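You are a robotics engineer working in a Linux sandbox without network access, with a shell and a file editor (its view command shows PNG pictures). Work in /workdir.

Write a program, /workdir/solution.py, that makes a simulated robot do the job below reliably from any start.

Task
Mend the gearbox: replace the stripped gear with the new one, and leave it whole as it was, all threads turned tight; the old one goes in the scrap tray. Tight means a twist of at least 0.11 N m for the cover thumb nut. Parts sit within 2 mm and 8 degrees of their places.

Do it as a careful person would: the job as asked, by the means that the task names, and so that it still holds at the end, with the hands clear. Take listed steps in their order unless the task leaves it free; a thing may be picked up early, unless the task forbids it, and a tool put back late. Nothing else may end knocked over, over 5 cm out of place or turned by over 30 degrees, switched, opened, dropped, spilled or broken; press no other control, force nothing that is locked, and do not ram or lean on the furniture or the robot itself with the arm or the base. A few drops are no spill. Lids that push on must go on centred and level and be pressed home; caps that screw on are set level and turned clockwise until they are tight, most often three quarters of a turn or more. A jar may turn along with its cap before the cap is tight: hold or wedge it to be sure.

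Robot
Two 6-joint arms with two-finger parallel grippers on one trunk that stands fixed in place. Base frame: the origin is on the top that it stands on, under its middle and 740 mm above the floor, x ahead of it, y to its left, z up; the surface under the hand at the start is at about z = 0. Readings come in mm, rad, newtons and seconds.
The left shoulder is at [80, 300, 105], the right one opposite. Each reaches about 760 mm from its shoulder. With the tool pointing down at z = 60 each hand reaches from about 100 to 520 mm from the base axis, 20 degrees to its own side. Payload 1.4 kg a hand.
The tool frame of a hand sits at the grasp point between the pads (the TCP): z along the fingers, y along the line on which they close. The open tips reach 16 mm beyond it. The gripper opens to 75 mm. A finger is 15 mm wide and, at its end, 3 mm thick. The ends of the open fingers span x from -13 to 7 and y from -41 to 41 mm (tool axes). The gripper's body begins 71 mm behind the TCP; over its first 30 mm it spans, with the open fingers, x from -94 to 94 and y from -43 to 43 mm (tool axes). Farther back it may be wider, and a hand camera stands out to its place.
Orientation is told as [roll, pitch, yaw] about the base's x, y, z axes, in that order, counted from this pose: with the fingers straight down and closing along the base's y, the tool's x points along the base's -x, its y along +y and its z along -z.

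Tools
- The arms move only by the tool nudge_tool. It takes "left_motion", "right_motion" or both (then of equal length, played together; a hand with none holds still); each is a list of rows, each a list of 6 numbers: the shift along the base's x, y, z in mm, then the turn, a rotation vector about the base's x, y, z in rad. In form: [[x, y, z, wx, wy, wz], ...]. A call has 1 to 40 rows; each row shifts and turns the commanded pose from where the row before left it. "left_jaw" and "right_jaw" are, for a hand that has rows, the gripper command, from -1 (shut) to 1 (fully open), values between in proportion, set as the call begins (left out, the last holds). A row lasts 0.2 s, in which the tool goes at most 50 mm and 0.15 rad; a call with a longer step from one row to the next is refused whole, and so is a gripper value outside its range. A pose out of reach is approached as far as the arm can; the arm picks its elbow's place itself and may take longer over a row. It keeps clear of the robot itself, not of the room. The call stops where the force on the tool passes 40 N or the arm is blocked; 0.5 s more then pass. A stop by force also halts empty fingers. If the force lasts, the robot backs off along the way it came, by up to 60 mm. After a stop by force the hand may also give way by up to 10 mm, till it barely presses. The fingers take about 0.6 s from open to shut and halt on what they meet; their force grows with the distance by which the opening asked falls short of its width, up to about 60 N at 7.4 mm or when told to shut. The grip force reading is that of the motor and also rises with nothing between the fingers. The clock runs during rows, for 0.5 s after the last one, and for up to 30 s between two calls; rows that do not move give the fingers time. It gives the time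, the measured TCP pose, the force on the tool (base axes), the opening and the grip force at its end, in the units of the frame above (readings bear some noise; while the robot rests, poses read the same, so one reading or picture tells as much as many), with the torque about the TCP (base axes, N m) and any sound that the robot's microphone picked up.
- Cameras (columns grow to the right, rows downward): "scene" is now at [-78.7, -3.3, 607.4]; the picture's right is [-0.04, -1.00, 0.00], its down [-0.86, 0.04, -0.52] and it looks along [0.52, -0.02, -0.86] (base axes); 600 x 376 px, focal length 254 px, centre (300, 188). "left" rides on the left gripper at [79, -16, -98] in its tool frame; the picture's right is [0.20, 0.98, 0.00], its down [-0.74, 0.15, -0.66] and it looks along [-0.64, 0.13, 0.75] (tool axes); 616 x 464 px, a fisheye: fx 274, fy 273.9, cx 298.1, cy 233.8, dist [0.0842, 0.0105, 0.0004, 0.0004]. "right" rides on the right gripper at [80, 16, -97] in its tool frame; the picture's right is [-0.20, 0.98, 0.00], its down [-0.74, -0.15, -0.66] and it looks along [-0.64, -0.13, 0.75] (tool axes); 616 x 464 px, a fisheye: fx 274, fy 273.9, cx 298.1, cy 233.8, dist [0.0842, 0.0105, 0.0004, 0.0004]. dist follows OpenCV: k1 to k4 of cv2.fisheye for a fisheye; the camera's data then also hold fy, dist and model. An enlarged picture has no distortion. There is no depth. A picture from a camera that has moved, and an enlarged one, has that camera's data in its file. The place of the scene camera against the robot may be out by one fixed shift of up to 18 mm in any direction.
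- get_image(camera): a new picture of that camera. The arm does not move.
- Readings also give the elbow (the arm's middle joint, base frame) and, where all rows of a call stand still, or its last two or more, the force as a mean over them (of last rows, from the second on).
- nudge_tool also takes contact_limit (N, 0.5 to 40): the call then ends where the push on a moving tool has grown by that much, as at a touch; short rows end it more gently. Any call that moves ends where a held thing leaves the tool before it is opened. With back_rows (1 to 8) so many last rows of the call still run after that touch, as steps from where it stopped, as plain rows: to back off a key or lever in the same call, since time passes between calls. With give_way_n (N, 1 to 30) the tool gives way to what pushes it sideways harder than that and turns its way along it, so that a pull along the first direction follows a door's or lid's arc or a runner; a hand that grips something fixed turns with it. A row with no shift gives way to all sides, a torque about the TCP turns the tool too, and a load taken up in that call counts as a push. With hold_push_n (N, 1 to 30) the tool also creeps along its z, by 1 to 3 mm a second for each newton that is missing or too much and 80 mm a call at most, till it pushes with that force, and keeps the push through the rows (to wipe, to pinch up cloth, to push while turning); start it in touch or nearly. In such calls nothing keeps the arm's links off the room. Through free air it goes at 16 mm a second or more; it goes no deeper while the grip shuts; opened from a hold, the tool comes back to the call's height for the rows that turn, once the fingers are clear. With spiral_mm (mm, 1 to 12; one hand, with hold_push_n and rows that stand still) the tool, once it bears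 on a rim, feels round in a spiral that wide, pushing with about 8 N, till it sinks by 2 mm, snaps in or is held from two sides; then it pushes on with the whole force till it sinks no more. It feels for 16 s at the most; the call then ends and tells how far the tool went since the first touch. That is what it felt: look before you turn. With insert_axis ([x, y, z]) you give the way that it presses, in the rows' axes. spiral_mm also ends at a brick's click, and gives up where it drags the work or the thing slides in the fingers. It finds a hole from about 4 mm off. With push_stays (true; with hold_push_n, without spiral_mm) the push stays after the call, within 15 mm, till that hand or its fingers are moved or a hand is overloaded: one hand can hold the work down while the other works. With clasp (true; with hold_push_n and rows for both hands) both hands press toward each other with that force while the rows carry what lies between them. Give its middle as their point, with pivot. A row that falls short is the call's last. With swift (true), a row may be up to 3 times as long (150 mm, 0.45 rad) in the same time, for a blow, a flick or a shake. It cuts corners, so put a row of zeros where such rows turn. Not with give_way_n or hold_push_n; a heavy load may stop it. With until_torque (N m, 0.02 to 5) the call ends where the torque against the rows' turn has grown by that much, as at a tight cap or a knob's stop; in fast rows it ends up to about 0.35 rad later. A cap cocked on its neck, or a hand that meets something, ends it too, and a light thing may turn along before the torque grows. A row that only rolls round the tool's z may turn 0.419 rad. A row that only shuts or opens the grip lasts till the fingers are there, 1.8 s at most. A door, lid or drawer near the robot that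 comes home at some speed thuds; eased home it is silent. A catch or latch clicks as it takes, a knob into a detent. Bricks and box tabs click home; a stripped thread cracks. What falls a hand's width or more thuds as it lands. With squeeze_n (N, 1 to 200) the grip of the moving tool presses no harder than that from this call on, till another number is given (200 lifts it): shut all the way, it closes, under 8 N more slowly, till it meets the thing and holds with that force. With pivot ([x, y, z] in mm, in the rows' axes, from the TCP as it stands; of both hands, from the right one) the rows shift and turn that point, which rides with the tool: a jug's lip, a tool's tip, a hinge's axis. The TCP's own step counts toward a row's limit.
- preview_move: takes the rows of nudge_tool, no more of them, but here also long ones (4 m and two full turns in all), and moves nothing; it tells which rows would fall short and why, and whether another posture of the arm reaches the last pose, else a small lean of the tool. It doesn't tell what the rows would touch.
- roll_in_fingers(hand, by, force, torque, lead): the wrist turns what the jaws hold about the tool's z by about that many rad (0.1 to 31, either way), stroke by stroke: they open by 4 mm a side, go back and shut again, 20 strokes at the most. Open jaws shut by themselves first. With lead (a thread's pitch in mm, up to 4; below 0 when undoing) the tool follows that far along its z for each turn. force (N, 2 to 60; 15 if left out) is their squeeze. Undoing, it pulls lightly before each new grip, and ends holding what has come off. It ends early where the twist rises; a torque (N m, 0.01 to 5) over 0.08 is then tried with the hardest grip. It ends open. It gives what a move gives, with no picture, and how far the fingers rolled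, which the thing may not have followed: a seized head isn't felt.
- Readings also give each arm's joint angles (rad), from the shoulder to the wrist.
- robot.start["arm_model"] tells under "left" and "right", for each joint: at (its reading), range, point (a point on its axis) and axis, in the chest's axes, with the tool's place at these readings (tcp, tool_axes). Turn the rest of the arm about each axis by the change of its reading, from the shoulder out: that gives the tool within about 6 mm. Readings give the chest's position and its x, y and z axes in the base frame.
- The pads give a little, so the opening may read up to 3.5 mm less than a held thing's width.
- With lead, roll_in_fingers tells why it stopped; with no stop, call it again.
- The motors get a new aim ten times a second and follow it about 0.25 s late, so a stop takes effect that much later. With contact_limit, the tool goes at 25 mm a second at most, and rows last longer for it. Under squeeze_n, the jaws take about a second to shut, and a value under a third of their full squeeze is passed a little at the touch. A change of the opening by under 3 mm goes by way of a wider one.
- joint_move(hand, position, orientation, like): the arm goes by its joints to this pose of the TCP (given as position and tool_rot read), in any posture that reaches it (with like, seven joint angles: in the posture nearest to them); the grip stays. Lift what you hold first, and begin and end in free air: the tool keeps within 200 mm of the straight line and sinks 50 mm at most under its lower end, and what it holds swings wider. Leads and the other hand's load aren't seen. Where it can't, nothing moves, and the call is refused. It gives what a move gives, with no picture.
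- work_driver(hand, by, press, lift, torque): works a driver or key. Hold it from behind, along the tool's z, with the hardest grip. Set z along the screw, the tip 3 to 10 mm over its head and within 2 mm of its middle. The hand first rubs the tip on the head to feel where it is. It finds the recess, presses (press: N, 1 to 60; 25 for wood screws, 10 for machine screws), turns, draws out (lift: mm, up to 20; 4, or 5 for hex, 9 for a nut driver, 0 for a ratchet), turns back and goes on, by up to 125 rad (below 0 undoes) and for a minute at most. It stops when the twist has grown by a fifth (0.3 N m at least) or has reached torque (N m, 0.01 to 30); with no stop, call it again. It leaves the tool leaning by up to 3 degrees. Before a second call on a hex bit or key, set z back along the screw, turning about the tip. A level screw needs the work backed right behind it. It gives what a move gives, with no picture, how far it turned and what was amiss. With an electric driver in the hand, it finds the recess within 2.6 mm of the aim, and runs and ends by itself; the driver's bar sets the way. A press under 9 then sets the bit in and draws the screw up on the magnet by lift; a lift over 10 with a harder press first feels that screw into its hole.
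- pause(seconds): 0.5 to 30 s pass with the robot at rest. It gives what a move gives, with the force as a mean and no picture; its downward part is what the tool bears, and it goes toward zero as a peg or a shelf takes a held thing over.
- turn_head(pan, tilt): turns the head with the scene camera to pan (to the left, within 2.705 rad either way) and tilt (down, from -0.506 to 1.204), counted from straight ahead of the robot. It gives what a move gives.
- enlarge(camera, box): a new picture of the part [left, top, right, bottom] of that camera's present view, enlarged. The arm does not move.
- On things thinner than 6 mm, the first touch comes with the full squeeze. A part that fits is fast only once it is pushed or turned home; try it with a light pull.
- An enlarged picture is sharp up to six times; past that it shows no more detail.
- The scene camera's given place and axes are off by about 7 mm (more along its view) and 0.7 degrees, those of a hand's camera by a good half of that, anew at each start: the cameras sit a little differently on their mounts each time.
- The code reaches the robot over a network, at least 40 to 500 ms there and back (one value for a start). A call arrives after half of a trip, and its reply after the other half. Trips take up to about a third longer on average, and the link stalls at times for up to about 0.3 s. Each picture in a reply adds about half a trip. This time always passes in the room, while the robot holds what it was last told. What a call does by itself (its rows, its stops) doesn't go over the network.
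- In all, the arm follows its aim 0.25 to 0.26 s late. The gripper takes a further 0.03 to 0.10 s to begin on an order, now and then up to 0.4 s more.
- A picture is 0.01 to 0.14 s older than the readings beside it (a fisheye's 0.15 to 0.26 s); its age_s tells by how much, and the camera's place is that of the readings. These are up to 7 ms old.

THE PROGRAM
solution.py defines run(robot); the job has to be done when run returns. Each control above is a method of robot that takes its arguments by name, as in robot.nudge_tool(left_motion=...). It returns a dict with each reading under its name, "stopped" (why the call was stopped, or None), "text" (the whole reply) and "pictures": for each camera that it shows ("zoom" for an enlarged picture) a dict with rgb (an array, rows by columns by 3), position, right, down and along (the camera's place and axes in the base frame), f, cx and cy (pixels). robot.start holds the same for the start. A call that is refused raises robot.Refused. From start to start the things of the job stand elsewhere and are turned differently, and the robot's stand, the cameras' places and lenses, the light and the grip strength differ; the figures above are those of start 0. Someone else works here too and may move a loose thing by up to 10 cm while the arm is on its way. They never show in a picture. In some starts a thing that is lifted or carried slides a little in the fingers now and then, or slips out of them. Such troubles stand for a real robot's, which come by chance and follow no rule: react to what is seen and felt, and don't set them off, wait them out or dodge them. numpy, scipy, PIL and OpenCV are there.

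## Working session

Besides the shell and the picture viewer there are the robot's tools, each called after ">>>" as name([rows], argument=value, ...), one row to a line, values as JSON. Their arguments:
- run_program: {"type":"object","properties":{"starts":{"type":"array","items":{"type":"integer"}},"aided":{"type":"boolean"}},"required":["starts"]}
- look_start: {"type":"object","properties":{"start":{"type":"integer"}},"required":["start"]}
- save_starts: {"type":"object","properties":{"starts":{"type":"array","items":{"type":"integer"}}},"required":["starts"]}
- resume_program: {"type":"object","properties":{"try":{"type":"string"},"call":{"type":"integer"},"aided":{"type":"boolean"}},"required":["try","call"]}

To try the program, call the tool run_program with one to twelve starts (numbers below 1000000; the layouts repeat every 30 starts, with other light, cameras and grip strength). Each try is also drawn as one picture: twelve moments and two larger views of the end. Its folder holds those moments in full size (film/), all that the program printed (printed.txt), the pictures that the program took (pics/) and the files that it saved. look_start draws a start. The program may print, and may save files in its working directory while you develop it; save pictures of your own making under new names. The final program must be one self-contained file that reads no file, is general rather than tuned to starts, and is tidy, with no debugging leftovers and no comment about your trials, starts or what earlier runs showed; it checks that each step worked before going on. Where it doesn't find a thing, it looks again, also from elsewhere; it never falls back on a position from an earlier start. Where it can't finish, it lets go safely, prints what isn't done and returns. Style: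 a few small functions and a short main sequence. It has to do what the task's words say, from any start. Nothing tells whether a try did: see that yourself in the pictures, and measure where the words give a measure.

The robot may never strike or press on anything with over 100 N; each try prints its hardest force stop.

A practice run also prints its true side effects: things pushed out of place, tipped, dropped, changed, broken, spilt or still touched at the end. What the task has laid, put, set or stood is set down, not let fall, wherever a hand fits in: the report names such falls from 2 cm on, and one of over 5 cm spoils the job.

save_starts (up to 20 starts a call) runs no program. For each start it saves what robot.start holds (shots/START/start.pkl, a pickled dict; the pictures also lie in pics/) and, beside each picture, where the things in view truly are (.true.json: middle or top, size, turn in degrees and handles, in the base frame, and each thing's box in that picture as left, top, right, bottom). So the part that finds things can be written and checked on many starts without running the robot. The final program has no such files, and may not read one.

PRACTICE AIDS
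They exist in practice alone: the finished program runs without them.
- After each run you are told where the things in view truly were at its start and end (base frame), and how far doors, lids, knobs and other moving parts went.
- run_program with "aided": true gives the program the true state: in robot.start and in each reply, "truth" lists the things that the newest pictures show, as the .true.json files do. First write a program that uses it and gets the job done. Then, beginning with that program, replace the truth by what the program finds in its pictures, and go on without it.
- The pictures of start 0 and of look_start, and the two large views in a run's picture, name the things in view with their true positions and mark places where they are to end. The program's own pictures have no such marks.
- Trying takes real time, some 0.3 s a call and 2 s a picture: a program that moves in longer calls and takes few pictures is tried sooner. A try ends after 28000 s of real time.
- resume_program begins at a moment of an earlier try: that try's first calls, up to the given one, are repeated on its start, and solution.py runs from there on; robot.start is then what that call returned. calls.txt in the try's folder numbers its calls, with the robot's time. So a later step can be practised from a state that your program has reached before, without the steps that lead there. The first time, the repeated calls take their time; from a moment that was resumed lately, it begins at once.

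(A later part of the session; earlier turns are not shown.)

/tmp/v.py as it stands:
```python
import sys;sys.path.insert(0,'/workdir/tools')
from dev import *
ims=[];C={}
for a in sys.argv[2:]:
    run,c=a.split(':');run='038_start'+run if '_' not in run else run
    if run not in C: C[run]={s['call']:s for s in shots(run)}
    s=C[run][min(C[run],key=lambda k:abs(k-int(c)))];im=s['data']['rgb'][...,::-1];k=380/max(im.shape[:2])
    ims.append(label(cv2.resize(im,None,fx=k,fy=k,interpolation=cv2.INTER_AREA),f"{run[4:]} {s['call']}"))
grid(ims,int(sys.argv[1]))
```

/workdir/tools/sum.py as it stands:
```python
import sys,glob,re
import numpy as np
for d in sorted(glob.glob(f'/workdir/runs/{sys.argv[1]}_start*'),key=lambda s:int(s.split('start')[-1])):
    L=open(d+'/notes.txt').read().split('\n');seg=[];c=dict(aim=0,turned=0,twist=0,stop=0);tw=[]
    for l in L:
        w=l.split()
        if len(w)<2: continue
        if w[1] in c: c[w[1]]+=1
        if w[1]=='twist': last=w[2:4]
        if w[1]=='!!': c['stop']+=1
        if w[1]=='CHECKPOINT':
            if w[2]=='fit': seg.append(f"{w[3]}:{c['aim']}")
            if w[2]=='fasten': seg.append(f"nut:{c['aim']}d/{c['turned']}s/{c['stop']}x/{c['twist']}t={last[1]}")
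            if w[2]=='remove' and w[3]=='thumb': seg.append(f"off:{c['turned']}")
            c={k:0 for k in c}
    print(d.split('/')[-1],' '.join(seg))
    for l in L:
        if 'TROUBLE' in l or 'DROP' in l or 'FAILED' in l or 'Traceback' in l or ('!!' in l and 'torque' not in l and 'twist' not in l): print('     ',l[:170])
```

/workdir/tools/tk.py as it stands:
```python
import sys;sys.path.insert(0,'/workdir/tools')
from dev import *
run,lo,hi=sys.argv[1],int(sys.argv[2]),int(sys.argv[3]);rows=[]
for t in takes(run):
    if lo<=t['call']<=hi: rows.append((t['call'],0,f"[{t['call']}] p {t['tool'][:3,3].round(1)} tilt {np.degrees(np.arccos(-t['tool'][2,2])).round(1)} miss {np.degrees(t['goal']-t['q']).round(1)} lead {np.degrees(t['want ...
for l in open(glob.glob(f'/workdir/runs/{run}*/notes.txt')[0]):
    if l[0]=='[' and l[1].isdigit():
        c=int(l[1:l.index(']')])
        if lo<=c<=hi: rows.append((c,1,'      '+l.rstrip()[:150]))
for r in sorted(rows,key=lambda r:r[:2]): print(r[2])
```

>>> run_program(starts=[60,62,65,66,67,68,76,77,86,87,88,71], aided=true)

```text
start 60: the program ran to its end; ended at 992 s after 516 calls; force stops 0; side effects: none; picture: runs/041_start60/film.png
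truly, at the start (base frame, mm): new gear middle [318.0, 23.0, 7.0], turned -5.0 degrees; steel output gear middle [337.0, -128.0, 73.0], turned -90.0 degrees; gear cover middle [337.0, -108.0, 64.0], turned -90.0 degrees; cover thumb nut middle [337.0, -66.0, 87.0], turned -90.0 degrees; cover thumb nut middle [337.0, -150.0, 87.0], turned -90.0 degrees; scrap tray top [404.0, -248.0, 4.0], turned -12.0 degrees; yellow signal plug middle [415.0, 289.0, 5.0], turned -90.0 degrees; white signal plug middle [415.0, 335.0, 5.0], turned -90.0 degrees; yellow signal plug middle [415.0, 245.0, 5.0], turned -90.0 degrees; scrap tray middle [404.0, -248.0, 11.0], turned -12.0 degrees; white signal plug middle [415.0, 379.0, 5.0], turned -90.0 degrees; yellow signal lead middle [314.0, 267.0, 2.0]; white signal lead middle [314.0, 357.0, 2.0]; red signal plug middle [415.0, 425.0, 5.0], turned -90.0 degrees; servo leaflet middle [610.0, -220.0, 133.0], turned -91.0 degrees; spare gear block middle [397.0, 52.0, 12.0], turned -90.0 degrees
truly, at the end (base frame, mm): steel output gear middle [337.0, -128.0, 73.0], turned 75.0 degrees; gear cover middle [337.0, -108.0, 64.0], turned -90.0 degrees; cover thumb nut middle [337.0, -66.0, 87.0], turned -132.0 degrees; cover thumb nut middle [337.0, -150.0, 87.0], turned -143.0 degrees; stripped gear middle [404.0, -248.0, 11.0], turned -90.0 degrees; scrap tray top [404.0, -248.0, 4.0], turned -12.0 degrees; scrap tray middle [404.0, -248.0, 11.0], turned -12.0 degrees; white signal lead middle [314.0, 357.0, 2.0]; yellow signal lead middle [314.0, 267.0, 2.0]; white signal plug middle [415.0, 335.0, 5.0], turned -90.0 degrees; white signal plug middle [415.0, 379.0, 5.0], turned -90.0 degrees; yellow signal plug middle [415.0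, 289.0, 5.0], turned -90.0 degrees; red signal plug middle [415.0, 425.0, 5.0], turned -90.0 degrees; servo leaflet middle [610.0, -220.0, 133.0], turned -91.0 degrees; yellow signal plug middle [415.0, 245.0, 5.0], turned -90.0 degrees; spare gear block middle [397.0, 52.0, 12.0], turned -90.0 degrees
The gearbox is mended.

start 62: the program ran to its end; ended at 1024 s after 550 calls; force stops 0; side effects: none; picture: runs/041_start62/film.png
truly, at the start (base frame, mm): new gear middle [349.0, 6.0, 7.0], turned -33.0 degrees; steel output gear middle [337.0, -128.0, 73.0], turned -90.0 degrees; gear cover middle [337.0, -108.0, 64.0], turned -90.0 degrees; cover thumb nut middle [337.0, -66.0, 87.0], turned -90.0 degrees; cover thumb nut middle [337.0, -150.0, 87.0], turned -90.0 degrees; scrap tray top [206.0, -148.0, 4.0], turned -101.0 degrees; yellow signal plug middle [415.0, 289.0, 5.0], turned -90.0 degrees; white signal plug middle [415.0, 335.0, 5.0], turned -90.0 degrees; yellow signal plug middle [415.0, 245.0, 5.0], turned -90.0 degrees; white signal plug middle [415.0, 379.0, 5.0], turned -90.0 degrees; yellow signal lead middle [314.0, 267.0, 2.0]; white signal lead middle [314.0, 357.0, 2.0]; red signal plug middle [415.0, 425.0, 5.0], turned -90.0 degrees; servo leaflet middle [573.0, -195.0, 133.0], turned -97.0 degrees; spare gear block middle [397.0, 52.0, 12.0], turned -90.0 degrees; scrap tray middle [206.0, -148.0, 11.0], turned -101.0 degrees
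truly, at the end (base frame, mm): new gear middle [337.0, -109.0, 62.0], turned -94.0 degrees; steel output gear middle [337.0, -128.0, 73.0], turned -89.0 degrees; gear cover middle [337.0, -108.0, 64.0], turned -90.0 degrees; cover thumb nut middle [337.0, -66.0, 87.0], turned 61.0 degrees; cover thumb nut middle [337.0, -150.0, 87.0], turned -154.0 degrees; stripped gear middle [204.0, -147.0, 11.0], turned -86.0 degrees; scrap tray top [206.0, -148.0, 4.0], turned -101.0 degrees; white signal lead middle [314.0, 357.0, 2.0]; yellow signal lead middle [314.0, 267.0, 2.0]; servo leaflet middle [573.0, -195.0, 133.0], turned -97.0 degrees; white signal plug middle [415.0, 335.0, 5.0], turned -90.0 degrees; white signal plug middle [415.0, 379.0, 5.0], turned -90.0 degrees; yellow signal plug middle [415.0, 289.0, 5.0], turned -90.0 degrees; red signal plug middle [415.0, 425.0, 5.0], turned -90.0 degrees; yellow signal plug middle [415.0, 245.0, 5.0], turned -90.0 degrees; scrap tray middle [206.0, -148.0, 11.0], turned -101.0 degrees
The gearbox is mended.

start 65: the program ran to its end; ended at 1390 s after 733 calls; force stops 0; side effects: none; picture: runs/041_start65/film.png
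truly, at the start (base frame, mm): new gear middle [325.0, -235.0, 7.0], turned 1.0 degrees; steel output gear middle [337.0, -128.0, 73.0], turned -90.0 degrees; gear cover middle [337.0, -108.0, 64.0], turned -90.0 degrees; cover thumb nut middle [337.0, -66.0, 87.0], turned -90.0 degrees; cover thumb nut middle [337.0, -150.0, 87.0], turned -90.0 degrees; scrap tray top [448.0, -135.0, 4.0], turned 20.0 degrees; yellow signal plug middle [415.0, 289.0, 5.0], turned -90.0 degrees; white signal plug middle [415.0, 335.0, 5.0], turned -90.0 degrees; yellow signal plug middle [415.0, 245.0, 5.0], turned -90.0 degrees; white signal plug middle [415.0, 379.0, 5.0], turned -90.0 degrees; yellow signal lead middle [314.0, 267.0, 2.0]; white signal lead middle [314.0, 357.0, 2.0]; red signal plug middle [415.0, 425.0, 5.0], turned -90.0 degrees; scrap tray middle [448.0, -135.0, 11.0], turned 20.0 degrees; spare gear block middle [397.0, 52.0, 12.0], turned -90.0 degrees; servo leaflet middle [641.0, -123.0, 133.0], turned -89.0 degrees
truly, at the end (base frame, mm): black first gear middle [337.0, -91.0, 57.0], turned -90.0 degrees; new gear middle [337.0, -109.0, 62.0], turned 45.0 degrees; steel output gear middle [337.0, -128.0, 73.0], turned -133.0 degrees; gear cover middle [172.0, -281.0, 17.0], turned -90.0 degrees; cover thumb nut middle [255.0, -80.0, 7.0], turned -100.0 degrees; cover thumb nut middle [255.0, -129.0, 7.0], turned -95.0 degrees; stripped gear middle [445.0, -135.0, 11.0], turned -45.0 degrees; scrap tray top [448.0, -135.0, 4.0], turned 20.0 degrees; white signal lead middle [314.0, 357.0, 2.0]; yellow signal lead middle [314.0, 267.0, 2.0]; white signal plug middle [415.0, 335.0, 5.0], turned -90.0 degrees; white signal plug middle [415.0, 379.0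, 5.0], turned -90.0 degrees; yellow signal plug middle [415.0, 289.0, 5.0], turned -90.0 degrees; red signal plug middle [415.0, 425.0, 5.0], turned -90.0 degrees; yellow signal plug middle [415.0, 245.0, 5.0], turned -90.0 degrees; spare gear block middle [397.0, 52.0, 12.0], turned -90.0 degrees
Stopped: the cover was not found. Not done: fit the cover, fasten the thumb nut, fasten the thumb nut

start 66: the program ran to its end; ended at 1011 s after 481 calls; force stops 0; side effects: none; picture: runs/041_start66/film.png
truly, at the start (base frame, mm): new gear middle [433.0, 112.0, 7.0], turned -20.0 degrees; steel output gear middle [337.0, -128.0, 73.0], turned -90.0 degrees; gear cover middle [337.0, -108.0, 64.0], turned -90.0 degrees; cover thumb nut middle [337.0, -66.0, 87.0], turned -90.0 degrees; cover thumb nut middle [337.0, -150.0, 87.0], turned -90.0 degrees; scrap tray top [452.0, -164.0, 4.0], turned 15.0 degrees; yellow signal plug middle [415.0, 289.0, 5.0], turned -90.0 degrees; white signal plug middle [415.0, 335.0, 5.0], turned -90.0 degrees; yellow signal plug middle [415.0, 245.0, 5.0], turned -90.0 degrees; white signal plug middle [415.0, 379.0, 5.0], turned -90.0 degrees; yellow signal lead middle [314.0, 267.0, 2.0]; white signal lead middle [314.0, 357.0, 2.0]; red signal plug middle [415.0, 425.0, 5.0], turned -90.0 degrees; scrap tray middle [452.0, -164.0, 11.0], turned 15.0 degrees; spare gear block middle [397.0, 52.0, 12.0], turned -90.0 degrees; wiring chart middle [646.0, 492.0, 133.0], turned -90.0 degrees
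truly, at the end (base frame, mm): new gear middle [337.0, -109.0, 62.0], turned 55.0 degrees; steel output gear middle [337.0, -128.0, 73.0], turned -90.0 degrees; gear cover middle [337.0, -108.0, 64.0], turned -90.0 degrees; cover thumb nut middle [337.0, -66.0, 87.0], turned -130.0 degrees; cover thumb nut middle [337.0, -150.0, 87.0], turned -114.0 degrees; stripped gear middle [454.0, -161.0, 11.0], turned -90.0 degrees; scrap tray top [452.0, -164.0, 4.0], turned 15.0 degrees; white signal lead middle [314.0, 357.0, 2.0]; yellow signal lead middle [314.0, 267.0, 2.0]; scrap tray middle [452.0, -164.0, 11.0], turned 15.0 degrees; white signal plug middle [415.0, 335.0, 5.0], turned -90.0 degrees; white signal plug middle [415.0, 379.0, 5.0], turned -90.0 degrees; yellow signal plug middle [415.0, 289.0, 5.0], turned -90.0 degrees; red signal plug middle [415.0, 425.0, 5.0], turned -90.0 degrees; yellow signal plug middle [415.0, 245.0, 5.0], turned -90.0 degrees; servo leaflet middle [633.0, -54.0, 133.0], turned -87.0 degrees
The gearbox is mended.

start 67: the program ran to its end; ended at 1070 s after 517 calls; force stops 0; side effects: none; picture: runs/041_start67/film.png
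truly, at the start (base frame, mm): new gear middle [459.0, 27.0, 7.0], turned -96.0 degrees; steel output gear middle [337.0, -228.0, 73.0], turned -90.0 degrees; gear cover middle [337.0, -208.0, 64.0], turned -90.0 degrees; cover thumb nut middle [337.0, -166.0, 87.0], turned -90.0 degrees; cover thumb nut middle [337.0, -250.0, 87.0], turned -90.0 degrees; scrap tray top [381.0, -353.0, 4.0], turned 18.0 degrees; white signal plug middle [415.0, 279.0, 5.0], turned -90.0 degrees; red signal plug middle [415.0, 325.0, 5.0], turned -90.0 degrees; white signal plug middle [415.0, 235.0, 5.0], turned -90.0 degrees; scrap tray middle [381.0, -353.0, 11.0], turned 18.0 degrees; white signal lead middle [314.0, 257.0, 2.0]; yellow signal plug middle [415.0, 189.0, 5.0], turned -90.0 degrees; yellow signal plug middle [415.0, 145.0, 5.0], turned -90.0 degrees; yellow signal lead middle [314.0, 167.0, 2.0]; servo leaflet middle [606.0, -213.0, 133.0], turned -89.0 degrees; wiring chart middle [646.0, 392.0, 133.0], turned -90.0 degrees
truly, at the end (base frame, mm): new gear middle [337.0, -209.0, 62.0], turned -7.0 degrees; steel output gear middle [337.0, -228.0, 73.0], turned -86.0 degrees; gear cover middle [337.0, -208.0, 64.0], turned -90.0 degrees; cover thumb nut middle [337.0, -166.0, 87.0], turned -125.0 degrees; cover thumb nut middle [337.0, -250.0, 87.0], turned -114.0 degrees; stripped gear middle [378.0, -354.0, 11.0], turned -91.0 degrees; scrap tray top [381.0, -353.0, 4.0], turned 18.0 degrees; scrap tray middle [381.0, -353.0, 11.0], turned 18.0 degrees; white signal lead middle [314.0, 257.0, 2.0]; red signal plug middle [415.0, 325.0, 5.0], turned -90.0 degrees; white signal plug middle [415.0, 279.0, 5.0], turned -90.0 degrees; servo leaflet middle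 [606.0, -213.0, 133.0], turned -89.0 degrees; white signal plug middle [415.0, 235.0, 5.0], turned -90.0 degrees; yellow signal lead middle [314.0, 167.0, 2.0]; yellow signal plug middle [415.0, 189.0, 5.0], turned -90.0 degrees; spare gear block middle [397.0, -48.0, 12.0], turned -90.0 degrees
The gearbox is mended.

start 68: the program ran to its end; ended at 1159 s after 544 calls; force stops 0; side effects: none; picture: runs/041_start68/film.png
truly, at the start (base frame, mm): new gear middle [407.0, -91.0, 7.0], turned -95.0 degrees; steel output gear middle [337.0, -128.0, 73.0], turned -90.0 degrees; gear cover middle [337.0, -108.0, 64.0], turned -90.0 degrees; cover thumb nut middle [337.0, -66.0, 87.0], turned -90.0 degrees; cover thumb nut middle [337.0, -150.0, 87.0], turned -90.0 degrees; scrap tray top [318.0, -356.0, 4.0], turned -100.0 degrees; yellow signal plug middle [415.0, 289.0, 5.0], turned -90.0 degrees; white signal plug middle [415.0, 335.0, 5.0], turned -90.0 degrees; yellow signal plug middle [415.0, 245.0, 5.0], turned -90.0 degrees; white signal plug middle [415.0, 379.0, 5.0], turned -90.0 degrees; yellow signal lead middle [314.0, 267.0, 2.0]; scrap tray middle [318.0, -356.0, 11.0], turned -100.0 degrees; white signal lead middle [314.0, 357.0, 2.0]; red signal plug middle [415.0, 425.0, 5.0], turned -90.0 degrees; spare gear block middle [397.0, 52.0, 12.0], turned -90.0 degrees; wiring chart middle [646.0, 492.0, 133.0], turned -90.0 degrees
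truly, at the end (base frame, mm): new gear middle [337.0, -109.0, 62.0], turned 71.0 degrees; steel output gear middle [337.0, -128.0, 73.0], turned -89.0 degrees; gear cover middle [337.0, -108.0, 64.0], turned -90.0 degrees; cover thumb nut middle [337.0, -66.0, 87.0], turned -125.0 degrees; cover thumb nut middle [337.0, -150.0, 87.0], turned -134.0 degrees; stripped gear middle [324.0, -358.0, 11.0], turned -180.0 degrees; scrap tray top [318.0, -356.0, 4.0], turned -100.0 degrees; white signal lead middle [314.0, 357.0, 2.0]; scrap tray middle [318.0, -356.0, 11.0], turned -100.0 degrees; yellow signal lead middle [314.0, 267.0, 2.0]; white signal plug middle [415.0, 335.0, 5.0], turned -90.0 degrees; white signal plug middle [415.0, 379.0, 5.0], turned -90.0 degrees; yellow signal plug middle [415.0, 289.0, 5.0], turned -90.0 degrees; red signal plug middle [415.0, 425.0, 5.0], turned -90.0 degrees; yellow signal plug middle [415.0, 245.0, 5.0], turned -90.0 degrees; servo leaflet middle [637.0, -60.0, 133.0], turned -93.0 degrees
The gearbox is mended.

start 76: the program ran to its end; ended at 938 s after 478 calls; force stops 0; side effects: none; picture: runs/041_start76/film.png
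truly, at the start (base frame, mm): new gear middle [262.0, -71.0, 10.0], turned -34.0 degrees; gear cover middle [237.0, -158.0, 64.0], turned -90.0 degrees; cover thumb nut middle [237.0, -116.0, 87.0], turned -90.0 degrees; cover thumb nut middle [237.0, -200.0, 87.0], turned -90.0 degrees; scrap tray top [361.0, -123.0, 4.0], turned 50.0 degrees; white signal plug middle [315.0, 285.0, 5.0], turned -90.0 degrees; white signal plug middle [315.0, 329.0, 5.0], turned -90.0 degrees; yellow signal plug middle [315.0, 239.0, 5.0], turned -90.0 degrees; red signal plug middle [315.0, 375.0, 5.0], turned -90.0 degrees; yellow signal plug middle [315.0, 195.0, 5.0], turned -90.0 degrees; servo leaflet middle [536.0, -164.0, 133.0], turned -90.0 degrees; wiring chart middle [546.0, 442.0, 133.0], turned -90.0 degrees; scrap tray middle [361.0, -123.0, 11.0], turned 50.0 degrees; white signal lead middle [214.0, 307.0, 2.0]; yellow signal lead middle [214.0, 217.0, 2.0]; spare gear block middle [297.0, 2.0, 12.0], turned -90.0 degrees
truly, at the end (base frame, mm): steel output gear middle [237.0, -178.0, 73.0], turned -90.0 degrees; gear cover middle [237.0, -158.0, 64.0], turned -90.0 degrees; cover thumb nut middle [237.0, -116.0, 87.0], turned -115.0 degrees; cover thumb nut middle [237.0, -200.0, 87.0], turned 127.0 degrees; stripped gear middle [361.0, -120.0, 11.0], turned -90.0 degrees; scrap tray top [361.0, -123.0, 4.0], turned 49.0 degrees; red signal plug middle [315.0, 375.0, 5.0], turned -90.0 degrees; white signal plug middle [315.0, 329.0, 5.0], turned -90.0 degrees; white signal plug middle [315.0, 285.0, 5.0], turned -90.0 degrees; white signal lead middle [214.0, 307.0, 2.0]; yellow signal plug middle [315.0, 239.0, 5.0], turned -90.0 degrees; servo leaflet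 middle [536.0, -164.0, 133.0], turned -90.0 degrees; yellow signal lead middle [214.0, 217.0, 2.0]; yellow signal plug middle [315.0, 195.0, 5.0], turned -90.0 degrees; scrap tray middle [361.0, -123.0, 11.0], turned 49.0 degrees; wiring chart middle [546.0, 442.0, 133.0], turned -90.0 degrees
The gearbox is mended.

start 77: the program ran to its end; ended at 1067 s after 563 calls; force stops 0; side effects: none; picture: runs/041_start77/film.png
truly, at the start (base frame, mm): new gear middle [339.0, -215.0, 7.0], turned 174.0 degrees; steel output gear middle [337.0, -128.0, 73.0], turned -90.0 degrees; gear cover middle [337.0, -108.0, 64.0], turned -90.0 degrees; cover thumb nut middle [337.0, -66.0, 87.0], turned -90.0 degrees; cover thumb nut middle [337.0, -150.0, 87.0], turned -90.0 degrees; scrap tray top [447.0, -146.0, 4.0], turned -25.0 degrees; yellow signal plug middle [415.0, 289.0, 5.0], turned -90.0 degrees; white signal plug middle [415.0, 335.0, 5.0], turned -90.0 degrees; yellow signal plug middle [415.0, 245.0, 5.0], turned -90.0 degrees; white signal plug middle [415.0, 379.0, 5.0], turned -90.0 degrees; yellow signal lead middle [314.0, 267.0, 2.0]; white signal lead middle [314.0, 357.0, 2.0]; red signal plug middle [415.0, 425.0, 5.0], turned -90.0 degrees; scrap tray middle [447.0, -146.0, 11.0], turned -25.0 degrees; spare gear block middle [397.0, 52.0, 12.0], turned -90.0 degrees; wiring chart middle [646.0, 492.0, 133.0], turned -90.0 degrees
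truly, at the end (base frame, mm): steel output gear middle [337.0, -128.0, 73.0], turned -87.0 degrees; gear cover middle [337.0, -108.0, 64.0], turned -90.0 degrees; cover thumb nut middle [337.0, -66.0, 87.0], turned 133.0 degrees; cover thumb nut middle [337.0, -150.0, 87.0], turned -102.0 degrees; stripped gear middle [446.0, -145.0, 11.0], turned -90.0 degrees; scrap tray top [447.0, -146.0, 4.0], turned -25.0 degrees; white signal lead middle [314.0, 357.0, 2.0]; yellow signal lead middle [314.0, 267.0, 2.0]; white signal plug middle [415.0, 335.0, 5.0], turned -90.0 degrees; white signal plug middle [415.0, 379.0, 5.0], turned -90.0 degrees; scrap tray middle [447.0, -146.0, 11.0], turned -25.0 degrees; yellow signal plug middle [415.0, 289.0, 5.0], turned -90.0 degrees; red signal plug middle [415.0, 425.0, 5.0], turned -90.0 degrees; yellow signal plug middle [415.0, 245.0, 5.0], turned -90.0 degrees; spare gear block middle [397.0, 52.0, 12.0], turned -90.0 degrees; servo leaflet middle [630.0, -28.0, 133.0], turned -92.0 degrees
The gearbox is mended.

start 86: the program ran to its end; ended at 1206 s after 597 calls; force stops 0; side effects: none; picture: runs/041_start86/film.png
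truly, at the start (base frame, mm): new gear middle [448.0, 79.0, 7.0], turned -45.0 degrees; steel output gear middle [337.0, -128.0, 73.0], turned -90.0 degrees; gear cover middle [337.0, -108.0, 64.0], turned -90.0 degrees; cover thumb nut middle [337.0, -66.0, 87.0], turned -90.0 degrees; cover thumb nut middle [337.0, -150.0, 87.0], turned -90.0 degrees; scrap tray top [389.0, -275.0, 4.0], turned -129.0 degrees; yellow signal plug middle [415.0, 289.0, 5.0], turned -90.0 degrees; scrap tray middle [389.0, -275.0, 11.0], turned -129.0 degrees; white signal plug middle [415.0, 335.0, 5.0], turned -90.0 degrees; yellow signal plug middle [415.0, 245.0, 5.0], turned -90.0 degrees; white signal plug middle [415.0, 379.0, 5.0], turned -90.0 degrees; yellow signal lead middle [314.0, 267.0, 2.0]; white signal lead middle [314.0, 357.0, 2.0]; red signal plug middle [415.0, 425.0, 5.0], turned -90.0 degrees; spare gear block middle [397.0, 52.0, 12.0], turned -90.0 degrees; servo leaflet middle [635.0, -105.0, 133.0], turned -91.0 degrees
truly, at the end (base frame, mm): new gear middle [337.0, -109.0, 62.0], turned -61.0 degrees; steel output gear middle [337.0, -128.0, 73.0], turned 74.0 degrees; gear cover middle [337.0, -108.0, 64.0], turned -90.0 degrees; cover thumb nut middle [337.0, -66.0, 87.0], turned -119.0 degrees; cover thumb nut middle [337.0, -150.0, 87.0], turned 94.0 degrees; stripped gear middle [387.0, -274.0, 11.0], turned -90.0 degrees; scrap tray top [389.0, -276.0, 4.0], turned -129.0 degrees; scrap tray middle [389.0, -276.0, 11.0], turned -129.0 degrees; white signal lead middle [314.0, 357.0, 2.0]; yellow signal lead middle [314.0, 267.0, 2.0]; white signal plug middle [415.0, 335.0, 5.0], turned -90.0 degrees; white signal plug middle [415.0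, 379.0, 5.0], turned -90.0 degrees; yellow signal plug middle [415.0, 289.0, 5.0], turned -90.0 degrees; red signal plug middle [415.0, 425.0, 5.0], turned -90.0 degrees; yellow signal plug middle [415.0, 245.0, 5.0], turned -90.0 degrees; servo leaflet middle [635.0, -105.0, 133.0], turned -91.0 degrees
The gearbox is mended.

start 87: the program ran to its end; ended at 1073 s after 519 calls; force stops 0; side effects: none; picture: runs/041_start87/film.png
truly, at the start (base frame, mm): new gear middle [427.0, 121.0, 7.0], turned -153.0 degrees; steel output gear middle [337.0, -128.0, 73.0], turned -90.0 degrees; gear cover middle [337.0, -108.0, 64.0], turned -90.0 degrees; cover thumb nut middle [337.0, -66.0, 87.0], turned -90.0 degrees; cover thumb nut middle [337.0, -150.0, 87.0], turned -90.0 degrees; scrap tray top [194.0, -207.0, 4.0], turned 127.0 degrees; yellow signal plug middle [415.0, 289.0, 5.0], turned -90.0 degrees; white signal plug middle [415.0, 335.0, 5.0], turned -90.0 degrees; yellow signal plug middle [415.0, 245.0, 5.0], turned -90.0 degrees; white signal plug middle [415.0, 379.0, 5.0], turned -90.0 degrees; yellow signal lead middle [314.0, 267.0, 2.0]; white signal lead middle [314.0, 357.0, 2.0]; red signal plug middle [415.0, 425.0, 5.0], turned -90.0 degrees; scrap tray middle [194.0, -207.0, 11.0], turned 127.0 degrees; spare gear block middle [397.0, 52.0, 12.0], turned -90.0 degrees; servo leaflet middle [606.0, -56.0, 133.0], turned -93.0 degrees
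truly, at the end (base frame, mm): new gear middle [337.0, -109.0, 62.0], turned -107.0 degrees; steel output gear middle [337.0, -128.0, 73.0], turned -89.0 degrees; gear cover middle [337.0, -108.0, 64.0], turned -90.0 degrees; cover thumb nut middle [337.0, -66.0, 87.0], turned 119.0 degrees; cover thumb nut middle [337.0, -150.0, 87.0], turned 132.0 degrees; stripped gear middle [194.0, -206.0, 11.0], turned -87.0 degrees; scrap tray top [194.0, -207.0, 4.0], turned 127.0 degrees; white signal lead middle [314.0, 357.0, 2.0]; yellow signal lead middle [314.0, 267.0, 2.0]; white signal plug middle [415.0, 379.0, 5.0], turned -90.0 degrees; white signal plug middle [415.0, 335.0, 5.0], turned -90.0 degrees; red signal plug middle [415.0, 425.0, 5.0], turned -90.0 degrees; yellow signal plug middle [415.0, 289.0, 5.0], turned -90.0 degrees; yellow signal plug middle [415.0, 245.0, 5.0], turned -90.0 degrees; scrap tray middle [194.0, -207.0, 11.0], turned 127.0 degrees; servo leaflet middle [606.0, -56.0, 133.0], turned -93.0 degrees
The gearbox is mended.

start 88: the program ran to its end; ended at 1346 s after 646 calls; force stops 0; side effects: none; picture: runs/041_start88/film.png
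truly, at the start (base frame, mm): new gear middle [469.0, 32.0, 7.0], turned -97.0 degrees; steel output gear middle [337.0, -178.0, 73.0], turned -90.0 degrees; gear cover middle [337.0, -158.0, 64.0], turned -90.0 degrees; cover thumb nut middle [337.0, -116.0, 87.0], turned -90.0 degrees; cover thumb nut middle [337.0, -200.0, 87.0], turned -90.0 degrees; scrap tray top [440.0, -300.0, 4.0], turned 150.0 degrees; white signal plug middle [415.0, 285.0, 5.0], turned -90.0 degrees; white signal plug middle [415.0, 329.0, 5.0], turned -90.0 degrees; scrap tray middle [440.0, -300.0, 11.0], turned 150.0 degrees; yellow signal plug middle [415.0, 239.0, 5.0], turned -90.0 degrees; red signal plug middle [415.0, 375.0, 5.0], turned -90.0 degrees; white signal lead middle [314.0, 307.0, 2.0]; yellow signal plug middle [415.0, 195.0, 5.0], turned -90.0 degrees; yellow signal lead middle [314.0, 217.0, 2.0]; servo leaflet middle [641.0, -151.0, 133.0], turned -88.0 degrees; wiring chart middle [646.0, 442.0, 133.0], turned -90.0 degrees
truly, at the end (base frame, mm): new gear middle [337.0, -159.0, 62.0], turned -82.0 degrees; steel output gear middle [337.0, -178.0, 73.0], turned -106.0 degrees; gear cover middle [337.0, -158.0, 64.0], turned -90.0 degrees; cover thumb nut middle [337.0, -116.0, 87.0], turned -135.0 degrees; cover thumb nut middle [337.0, -200.0, 87.0], turned 72.0 degrees; stripped gear middle [439.0, -301.0, 11.0], turned -90.0 degrees; scrap tray top [440.0, -300.0, 4.0], turned 150.0 degrees; scrap tray middle [440.0, -300.0, 11.0], turned 150.0 degrees; white signal lead middle [314.0, 307.0, 2.0]; red signal plug middle [415.0, 375.0, 5.0], turned -90.0 degrees; white signal plug middle [415.0, 329.0, 5.0], turned -90.0 degrees; yellow signal lead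 middle [314.0, 217.0, 2.0]; white signal plug middle [415.0, 285.0, 5.0], turned -90.0 degrees; yellow signal plug middle [415.0, 239.0, 5.0], turned -90.0 degrees; yellow signal plug middle [415.0, 195.0, 5.0], turned -90.0 degrees; servo leaflet middle [641.0, -151.0, 133.0], turned -88.0 degrees
The gearbox is mended.

start 71: the program ran to its end; ended at 967 s after 504 calls; force stops 0; side effects: none; picture: runs/041_start71/film.png
truly, at the start (base frame, mm): new gear middle [301.0, -70.0, 7.0], turned -50.0 degrees; steel output gear middle [337.0, -178.0, 73.0], turned -90.0 degrees; gear cover middle [337.0, -158.0, 64.0], turned -90.0 degrees; cover thumb nut middle [337.0, -116.0, 87.0], turned -90.0 degrees; cover thumb nut middle [337.0, -200.0, 87.0], turned -90.0 degrees; scrap tray top [356.0, -319.0, 4.0], turned -112.0 degrees; white signal plug middle [415.0, 285.0, 5.0], turned -90.0 degrees; white signal plug middle [415.0, 329.0, 5.0], turned -90.0 degrees; scrap tray middle [356.0, -319.0, 11.0], turned -112.0 degrees; yellow signal plug middle [415.0, 239.0, 5.0], turned -90.0 degrees; red signal plug middle [415.0, 375.0, 5.0], turned -90.0 degrees; white signal lead middle [314.0, 307.0, 2.0]; yellow signal plug middle [415.0, 195.0, 5.0], turned -90.0 degrees; yellow signal lead middle [314.0, 217.0, 2.0]; wiring chart middle [646.0, 442.0, 133.0], turned -90.0 degrees; spare gear block middle [397.0, 2.0, 12.0], turned -90.0 degrees
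truly, at the end (base frame, mm): steel output gear middle [337.0, -178.0, 73.0], turned -91.0 degrees; gear cover middle [337.0, -158.0, 64.0], turned -90.0 degrees; cover thumb nut middle [337.0, -116.0, 87.0], turned -172.0 degrees; cover thumb nut middle [337.0, -200.0, 87.0], turned 158.0 degrees; stripped gear middle [354.0, -318.0, 11.0], turned -90.0 degrees; scrap tray top [356.0, -319.0, 4.0], turned -112.0 degrees; scrap tray middle [356.0, -319.0, 11.0], turned -112.0 degrees; white signal lead middle [314.0, 307.0, 2.0]; red signal plug middle [415.0, 375.0, 5.0], turned -90.0 degrees; white signal plug middle [415.0, 329.0, 5.0], turned -90.0 degrees; yellow signal lead middle [314.0, 217.0, 2.0]; white signal plug middle [415.0, 285.0, 5.0], turned -90.0 degrees; yellow signal plug middle [415.0, 239.0, 5.0], turned -90.0 degrees; yellow signal plug middle [415.0, 195.0, 5.0], turned -90.0 degrees; spare gear block middle [397.0, 2.0, 12.0], turned -90.0 degrees; servo leaflet middle [633.0, -33.0, 133.0], turned -94.0 degrees
The gearbox is mended.
```

```bash
cd /workdir; python3 tools/sum.py 041 | cut -c1-170; grep -n "cover" runs/041_start65/notes.txt | cut -c1-190 | head -30
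```

```text
041_start60 off:11 off:11 new:1 output:1 cover:1 nut:1d/13s/4x/27t=0.4 nut:1d/11s/2x/13t=0.32
041_start62 off:11 off:11 new:1 output:2 cover:1 nut:1d/13s/4x/29t=0.3 nut:3d/10s/1x/13t=0.34
041_start65 off:11 off:11 new:4 output:1
      [323]    !! None {'right hand out of reach, approached as far as the arm can': "row 6 (row 6: the arm would meet the robot's body; short by 7.0 mm and 0.052 rad)"}
      [324]    !! None {'right hand out of reach, approached as far as the arm can': "row 1 (row 1: the arm would meet the robot's body; short by 24.0 mm and 0.122 rad)"}
      [325]    !! None {'right hand out of reach, approached as far as the arm can': "row 1 (row 1: the arm would meet the robot's body; short by 23.0 mm and 0.122 rad)"}
      [373] TROUBLE fit the cover was not found TRUE [-165 -173   17]t0
      [393]    !! None {'right hand out of reach, approached as far as the arm can': "row 6 (row 6: the arm would meet the robot's body; short by 10.0 mm and 0.087 rad)"}
      [394]    !! None {'right hand out of reach, approached as far as the arm can': "row 1 (row 1: the arm would meet the robot's body; short by 25.0 mm and 0.14 rad)"}
      [395]    !! None {'right hand out of reach, approached as far as the arm can': "row 1 (row 1: the arm would meet the robot's body; short by 23.0 mm and 0.14 rad)"}
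      [439] TROUBLE fit the cover was not found TRUE [-165 -173   17]t0
      [459]    !! None {'right hand out of reach, approached as far as the arm can': "row 6 (row 6: the arm would meet the robot's body; short by 8.0 mm and 0.07 rad)"}
      [460]    !! None {'right hand out of reach, approached as far as the arm can': "row 1 (row 1: the arm would meet the robot's body; short by 23.0 mm and 0.14 rad)"}
      [461]    !! None {'right hand out of reach, approached as far as the arm can': "row 1 (row 1: the arm would meet the robot's body; short by 24.0 mm and 0.14 rad)"}
      [508] TROUBLE fit the cover was not found TRUE [-165 -173   17]t0
      [526]    !! None {'right hand out of reach, approached as far as the arm can': "row 6 (row 6: the arm would meet the robot's body; short by 8.0 mm and 0.07 rad)"}
      [527]    !! None {'right hand out of reach, approached as far as the arm can': "row 1 (row 1: the arm would meet the robot's body; short by 23.0 mm and 0.14 rad)"}
      [528]    !! None {'right hand out of reach, approached as far as the arm can': "row 1 (row 1: the arm would meet the robot's body; short by 23.0 mm and 0.14 rad)"}
      [577] TROUBLE fit the cover was not found TRUE [-165 -173   17]t0
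      [598]    !! None {'right hand out of reach, approached as far as the arm can': "row 6 (row 6: the arm would meet the robot's body; short by 8.0 mm and 0.07 rad)"}
      [599]    !! None {'right hand out of reach, approached as far as the arm can': "row 1 (row 1: the arm would meet the robot's body; short by 23.0 mm and 0.122 rad)"}
      [600]    !! None {'right hand out of reach, approached as far as the arm can': "row 1 (row 1: the arm would meet the robot's body; short by 24.0 mm and 0.122 rad)"}
      [601]    !! None {'right hand out of reach, approached as far as the arm can': "row 5 (row 5: the arm would meet the robot's body; short by 7.0 mm and 0.017 rad)"}
      [602]    !! None {'right hand out of reach, approached as far as the arm can': "row 1 (row 1: the arm would meet the robot's body; short by 26.0 mm and 0.087 rad)"}
      [603]    !! None {'right hand out of reach, approached as far as the arm can': "row 1 (row 1: the arm would meet the robot's body; short by 25.0 mm and 0.087 rad)"}
      [604]    !! None {'right hand out of reach, approached as far as the arm can': "row 3 (row 3: the arm would meet the robot's body; short by 23.0 mm and 0.122 rad)"}
      [605]    !! None {'right hand out of reach, approached as far as the arm can': "row 1 (row 1: the arm would meet the robot's body; short by 24.0 mm and 0.14 rad)"}
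      [606]    !! None {'right hand out of reach, approached as far as the arm can': "row 1 (row 1: the arm would meet the robot's body; short by 24.0 mm and 0.14 rad)"}
      [607]    !! None {'right hand out of reach, approached as far as the arm can': "row 3 (row 3: the arm would meet the robot's body; short by 26.0 mm and 0.035 rad)"}
      [654] TROUBLE fit the cover was not found TRUE [-165 -173   17]t0
      [673]    !! None {'right hand out of reach, approached as far as the arm can': "row 6 (row 6: the arm would meet the robot's body; short by 8.0 mm and 0.07 rad)"}
      [674]    !! None {'right hand out of reach, approached as far as the arm can': "row 1 (row 1: the arm would meet the robot's body; short by 23.0 mm and 0.14 rad)"}
      [675]    !! None {'right hand out of reach, approached as far as the arm can': "row 1 (row 1: the arm would meet the robot's body; short by 24.0 mm and 0.14 rad)"}
      [728]    !! None {'right hand out of reach, approached as far as the arm can': "row 6 (row 6: the arm would meet the robot's body; short by 5.0 mm and 0.035 rad)"}
      [729]    !! None {'right hand out of reach, approached as far as the arm can': "row 1 (row 1: the arm would meet the robot's body; short by 13.0 mm and 0.105 rad)"}
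      [730]    !! None {'right hand out of reach, approached as far as the arm can': "row 1 (row 1: the arm would meet the robot's body; short by 13.0 mm and 0.105 rad)"}
      [730] TROUBLE fit the cover was not found TRUE [-165 -173   17]t0
      [730] FAILED the cover was not found
      [731]    !! None {'right hand out of reach, approached as far as the arm can': "row 3 (row 3: the arm would meet the robot's body; short by 29.0 mm and 0.07 rad)"}
      [732]    !! None {'right hand out of reach, approached as far as the arm can': "row 1 (row 1: the arm would meet the robot's body; short by 30.0 mm and 0.07 rad)"}
      [733]    !! None {'right hand out of reach, approached as far as the arm can': "row 1 (row 1: the arm would meet the robot's body; short by 27.0 mm and 0.052 rad)"}
041_start66 off:11 off:11 new:1 output:1 cover:1 nut:1d/10s/0x/9t=0.26 nut:1d/11s/1x/6t=0.42
041_start67 off:11 off:11 new:1 output:1 cover:1 nut:1d/11s/2x/15t=0.43 nut:1d/11s/1x/10t=0.35
041_start68 off:11 off:11 new:2 output:3 cover:1 nut:1d/10s/0x/13t=0.33 nut:1d/11s/2x/11t=0.31
041_start71 off:11 off:11 new:1 output:2 cover:1 nut:1d/11s/2x/14t=0.4 nut:1d/11s/2x/14t=0.35
041_start76 off:11 off:11 new:1 output:1 cover:1 nut:2d/11s/1x/6t=0.33 nut:1d/10s/0x/7t=0.3
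041_start77 off:11 off:11 new:2 output:3 cover:1 nut:1d/10s/1x/10t=0.27 nut:1d/11s/2x/14t=0.27
041_start86 off:11 off:11 new:1 output:5 cover:1 nut:1d/13s/3x/21t=0.32 nut:1d/12s/4x/33t=0.29
041_start87 off:11 off:11 new:1 output:1 cover:1 nut:1d/11s/2x/12t=0.37 nut:1d/11s/3x/24t=0.28
      [206]    !! None {'right hand out of reach, approached as far as the arm can': "row 4 (row 4: the arm can't take that pose from this posture; short by 5.0 mm and 0.
041_start88 off:11 off:11 new:1 output:7 cover:1 nut:1d/12s/3x/29t=0.34 nut:1d/10s/2x/12t=0.43
      [317] TROUBLE fit the output gear does not go down TRUE [  5 -23  88]t4
70:[152] set down cover [-119.53  -88.04   -2.46] [1.1 0.5 7.4]
71:[154] CHECKPOINT remove cover t 342.9 real 05:20:21
142:[311] hover cover [-119.53  -88.04   -2.46] by [0. 0. 0. 0. 0. 0.] inf TRUE [-165 -173   17]t0
143:[316] identify cover [ 23.33 150.98  -2.34] 11.0 2.43 [2.49 6.01 6.07] TRUE [-165 -173   17]t0
144:[319] identify cover [-273.13  315.88    3.44] 8.0 0.87 [0.92 1.1  1.14] TRUE [-165 -173   17]t0
145:[320] identify cover [ 35.14 143.07  -2.18] 12.0 2.8 [2.85 3.03 3.04] TRUE [-165 -173   17]t0
149:[329] identify cover [-166.76 -173.6    -2.53] 1.0 0.13 [0.86 5.3  5.7 ] TRUE [-165 -173   17]t0
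150:[332] identify cover [-165.83 -174.24   -2.67] 1.0 0.1 [0.77 3.91 3.93] TRUE [-165 -173   17]t0
151:[337] identify cover [ 48.99 157.38  -5.86] 9.0 4.13 [4.22 4.49 4.5 ] TRUE [-165 -173   17]t0
152:[338] identify cover [-39.38 323.56   0.  ] 0.0 inf [inf inf inf] TRUE [-165 -173   17]t0
153:[342] identify cover [ 34.05 154.24   5.9 ] 7.0 1.23 [1.35 1.52 1.57] TRUE [-165 -173   17]t0
154:[345] identify cover [ 203.3  -165.03    5.64] 4.0 1.07 [1.16 1.16 1.26] TRUE [-165 -173   17]t0
155:[348] identify cover [   5.23 -333.26    3.96] 6.0 1.33 [1.35 1.43 1.44] TRUE [-165 -173   17]t0
156:[351] identify cover [ 49.26 162.53   0.24] 9.0 5.75 [5.76 6.64 6.7 ] TRUE [-165 -173   17]t0
157:[352] identify cover [ 16.13 457.22   9.31] 5.0 1.33 [1.37 1.46 1.52] TRUE [-165 -173   17]t0
158:[355] identify cover [-267.31  165.83    0.  ] 0.0 inf [inf inf inf] TRUE [-165 -173   17]t0
159:[358] identify cover [ 28.79 101.95  -2.68] 4.0 1.16 [1.16 2.36 2.52] TRUE [-165 -173   17]t0
160:[363] identify cover [-164.55 -140.71   -0.59] 7.0 4.21 [4.46 4.86 5.16] TRUE [-165 -173   17]t0
161:[370] identify cover [  -9.79 -320.5    12.62] 9.0 1.21 [1.32 1.46 1.48] TRUE [-165 -173   17]t0
162:[373] identify cover [ 28.5  159.17   1.04] 12.0 1.99 [2.05 3.74 4.04] TRUE [-165 -173   17]t0
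163:[373] TROUBLE fit the cover was not found TRUE [-165 -173   17]t0
165:[378] SITS? cover TRUE [-165 -173   17]t0
167:[385] identify cover [-166.44 -171.98   -3.1 ] 0.0 0.06 [0.63 3.04 3.37] TRUE [-165 -173   17]t0
168:[388] identify cover [-276.34  321.92    2.81] 7.0 0.85 [0.93 1.1  1.12] TRUE [-165 -173   17]t0
169:[389] identify cover [ 36.02 146.91  -2.81] 12.0 2.83 [2.9  3.08 3.09] TRUE [-165 -173   17]t0
173:[401] identify cover [-165.42 -173.2    -2.48] 1.0 0.06 [0.8  3.7  3.76] TRUE [-165 -173   17]t0
174:[406] identify cover [ 49.83 158.36  -5.28] 9.0 4.15 [4.23 4.45 4.45] TRUE [-165 -173   17]t0
175:[407] identify cover [-37.36 327.03   0.  ] 0.0 inf [inf inf inf] TRUE [-165 -173   17]t0
176:[410] identify cover [ 33.56 156.85   5.86] 7.0 1.23 [1.3  1.6  1.61] TRUE [-165 -173   17]t0
177:[413] identify cover [ 187.99 -168.9    12.68] 9.0 1.21 [1.21 1.43 1.45] TRUE [-165 -173   17]t0
```

```bash
cd /workdir; python3 tools/tk.py 041_start65 308 336 | cut -c1-150; sed -n 310,336p runs/041_start65/calls.txt | awk '{printf "%s:%s ",$1,$4}'; python3 /tmp/v.py 4 041_start65:311 041_start65:314 041_start65:328 041_start65:329 041_start65:331 041_start65:332 041_start65:384 041_start65:385
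```

```text
[308] p [ -0.2 -16.   83.1] tilt 0.1 miss [ 0.1  0.1 -0.  -0.   0.1  0. ] lead [-0.1 -0.8 -0.5  0.3 -0.2 -0.2] F [-2.  0. -3.]
[309] p [  1.4 -16.6 129.5] tilt 0.5 miss [ 0.2  0.2  0.   0.3 -0.   0.1] lead [-0.1  0.8 -0.5  0.3 -0.2 -0.2] F [-5. -2. -2.]
      [309] CHECKPOINT fit output gear t 530.5 real 05:25:30
      [309] grip 0.0 [90.05  0.  ] [ 0.33 64.26]
[310] p [-118.7  -86.    71.9] tilt 0.5 miss [-0.  -0.8  0.7 -0.4  0.  -0.4] lead [ 0.1  0.8  0.5 -0.3 -0.1  0.2] F [ 0. -2.  1.]
      [311] hover cover [-119.53  -88.04   -2.46] by [0. 0. 0. 0. 0. 0.] inf TRUE [-165 -173   17]t0
[312] p [-209.3   -2.8  127.3] tilt 0.7 miss [ 0.2  1.3 -1.2  0.6  0.3  0.4] lead [ 0.1 -0.8  0.5 -0.3 -0.2  0.2] F [3. 2. 4.]
[314] p [-207.7   -0.8  122.8] tilt 0.9 miss [-0.  -0.7 -0.8  0.6  0.   0.2] lead [-0.1  0.1  0.5 -0.3 -0.2 -0.1] F [3. 0. 2.]
      [316] identify cover [ 23.33 150.98  -2.34] 11.0 2.43 [2.49 6.01 6.07] TRUE [-165 -173   17]t0
[317] p [-90.5  51.8 126.2] tilt 0.7 miss [-0.2  1.3 -2.2  1.6  0.1 -0.3] lead [-0.1 -0.1  0.5 -0.3 -0.1 -0.1] F [0. 2. 2.]
      [319] identify cover [-273.13  315.88    3.44] 8.0 0.87 [0.92 1.1  1.14] TRUE [-165 -173   17]t0
      [320] identify cover [ 35.14 143.07  -2.18] 12.0 2.8 [2.85 3.03 3.04] TRUE [-165 -173   17]t0
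[321] p [-251.   186.9  130.3] tilt 20.3 miss [ 0.2  0.3  0.1 -0.1  0.2 -0.4] lead [ 0.1 -0.2  0.5 -0.4 -0.2 -0.2] F [0. 2. 2.]
[323] p [-280.1  194.8  130.6] tilt 19.2 miss [  8.    8.1 -11.5   6.5   4.6  30. ] lead [ 0.2 -0.2  0.5 -0.4  0.2  0.2] F [10. -3.  1.]
      [323]    !! None {'right hand out of reach, approached as far as the arm can': "row 6 (row 6: the arm would meet the robot's body; short by 7.0 
[324] p [-280.   194.8  130.5] tilt 19.2 miss [  8.    8.  -11.5   6.5   4.5  30. ] lead [ 0.1  0.2 -0.4  0.3  0.1  0.2] F [10. -7. -1.]
      [324]    !! None {'right hand out of reach, approached as far as the arm can': "row 1 (row 1: the arm would meet the robot's body; short by 24.0
[325] p [-279.9  194.9  130.4] tilt 19.2 miss [  8.    8.  -11.5   6.5   4.5  30. ] lead [ 0.1  0.2 -0.4  0.3  0.1  0.2] F [10. -8. -1.]
      [325]    !! None {'right hand out of reach, approached as far as the arm can': "row 1 (row 1: the arm would meet the robot's body; short by 23.0
[326] p [-113.9 -221.9  122.1] tilt 3.3 miss [-0.9  3.9 -4.6 -0.8  2.9 -5.5] lead [-0.2 -0.2  0.5 -0.4  0.2 -0.2] F [2. 0. 1.]
[327] p [ -87.2 -236.4  127.5] tilt 0.4 miss [-0.2 -0.4  0.1 -0.   0.1 -0.4] lead [-0.2  0.2 -0.4 -0.4  0.4 -0.3] F [-3.  2. -2.]
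      [329] identify cover [-166.76 -173.6    -2.53] 1.0 0.13 [0.86 5.3  5.7 ] TRUE [-165 -173   17]t0
[330] p [-118.1 -103.3  128.6] tilt 0.6 miss [ 0.5 -0.3  0.4 -0.   0.6  1. ] lead [ 0.2 -0.2  0.4 -0.4 -0.4 -0.2] F [ 1. -1.  1.]
      [332] identify cover [-165.83 -174.24   -2.67] 1.0 0.1 [0.77 3.91 3.93] TRUE [-165 -173   17]t0
[333] p [ 28.7 -91.8 131.4] tilt 20.1 miss [-0.1  0.2  0.6 -0.4 -0.5 -0.8] lead [-0.3  0.1  0.4 -0.4 -0.2  0.2] F [ 0. -1.  2.]
[335] p [ -4.8 128.7 130.3] tilt 20.3 miss [-0.   0.8 -0.6  0.2  0.8  0.2] lead [ 0.4 -0.2  0.4 -0.4  0.2  0.2] F [-2. -4. -0.]
310:nudge_tool 311:enlarge 312:nudge_tool 313:get_image 314:nudge_tool 315:get_image 316:enlarge 317:nudge_tool 318:get_image 319:enlarge 320:enlarge 321:nudge_tool 322:get_image 323:nudge_tool 324:nudge_tool 325:nudge_tool 326:nudge_tool 327:nudge_tool 328:get_image 329:enlarge 330:nudge_tool 331:get_image 332:enlarge 333:nudge_tool 334:get_image 335:nudge_tool 336:get_image 
```

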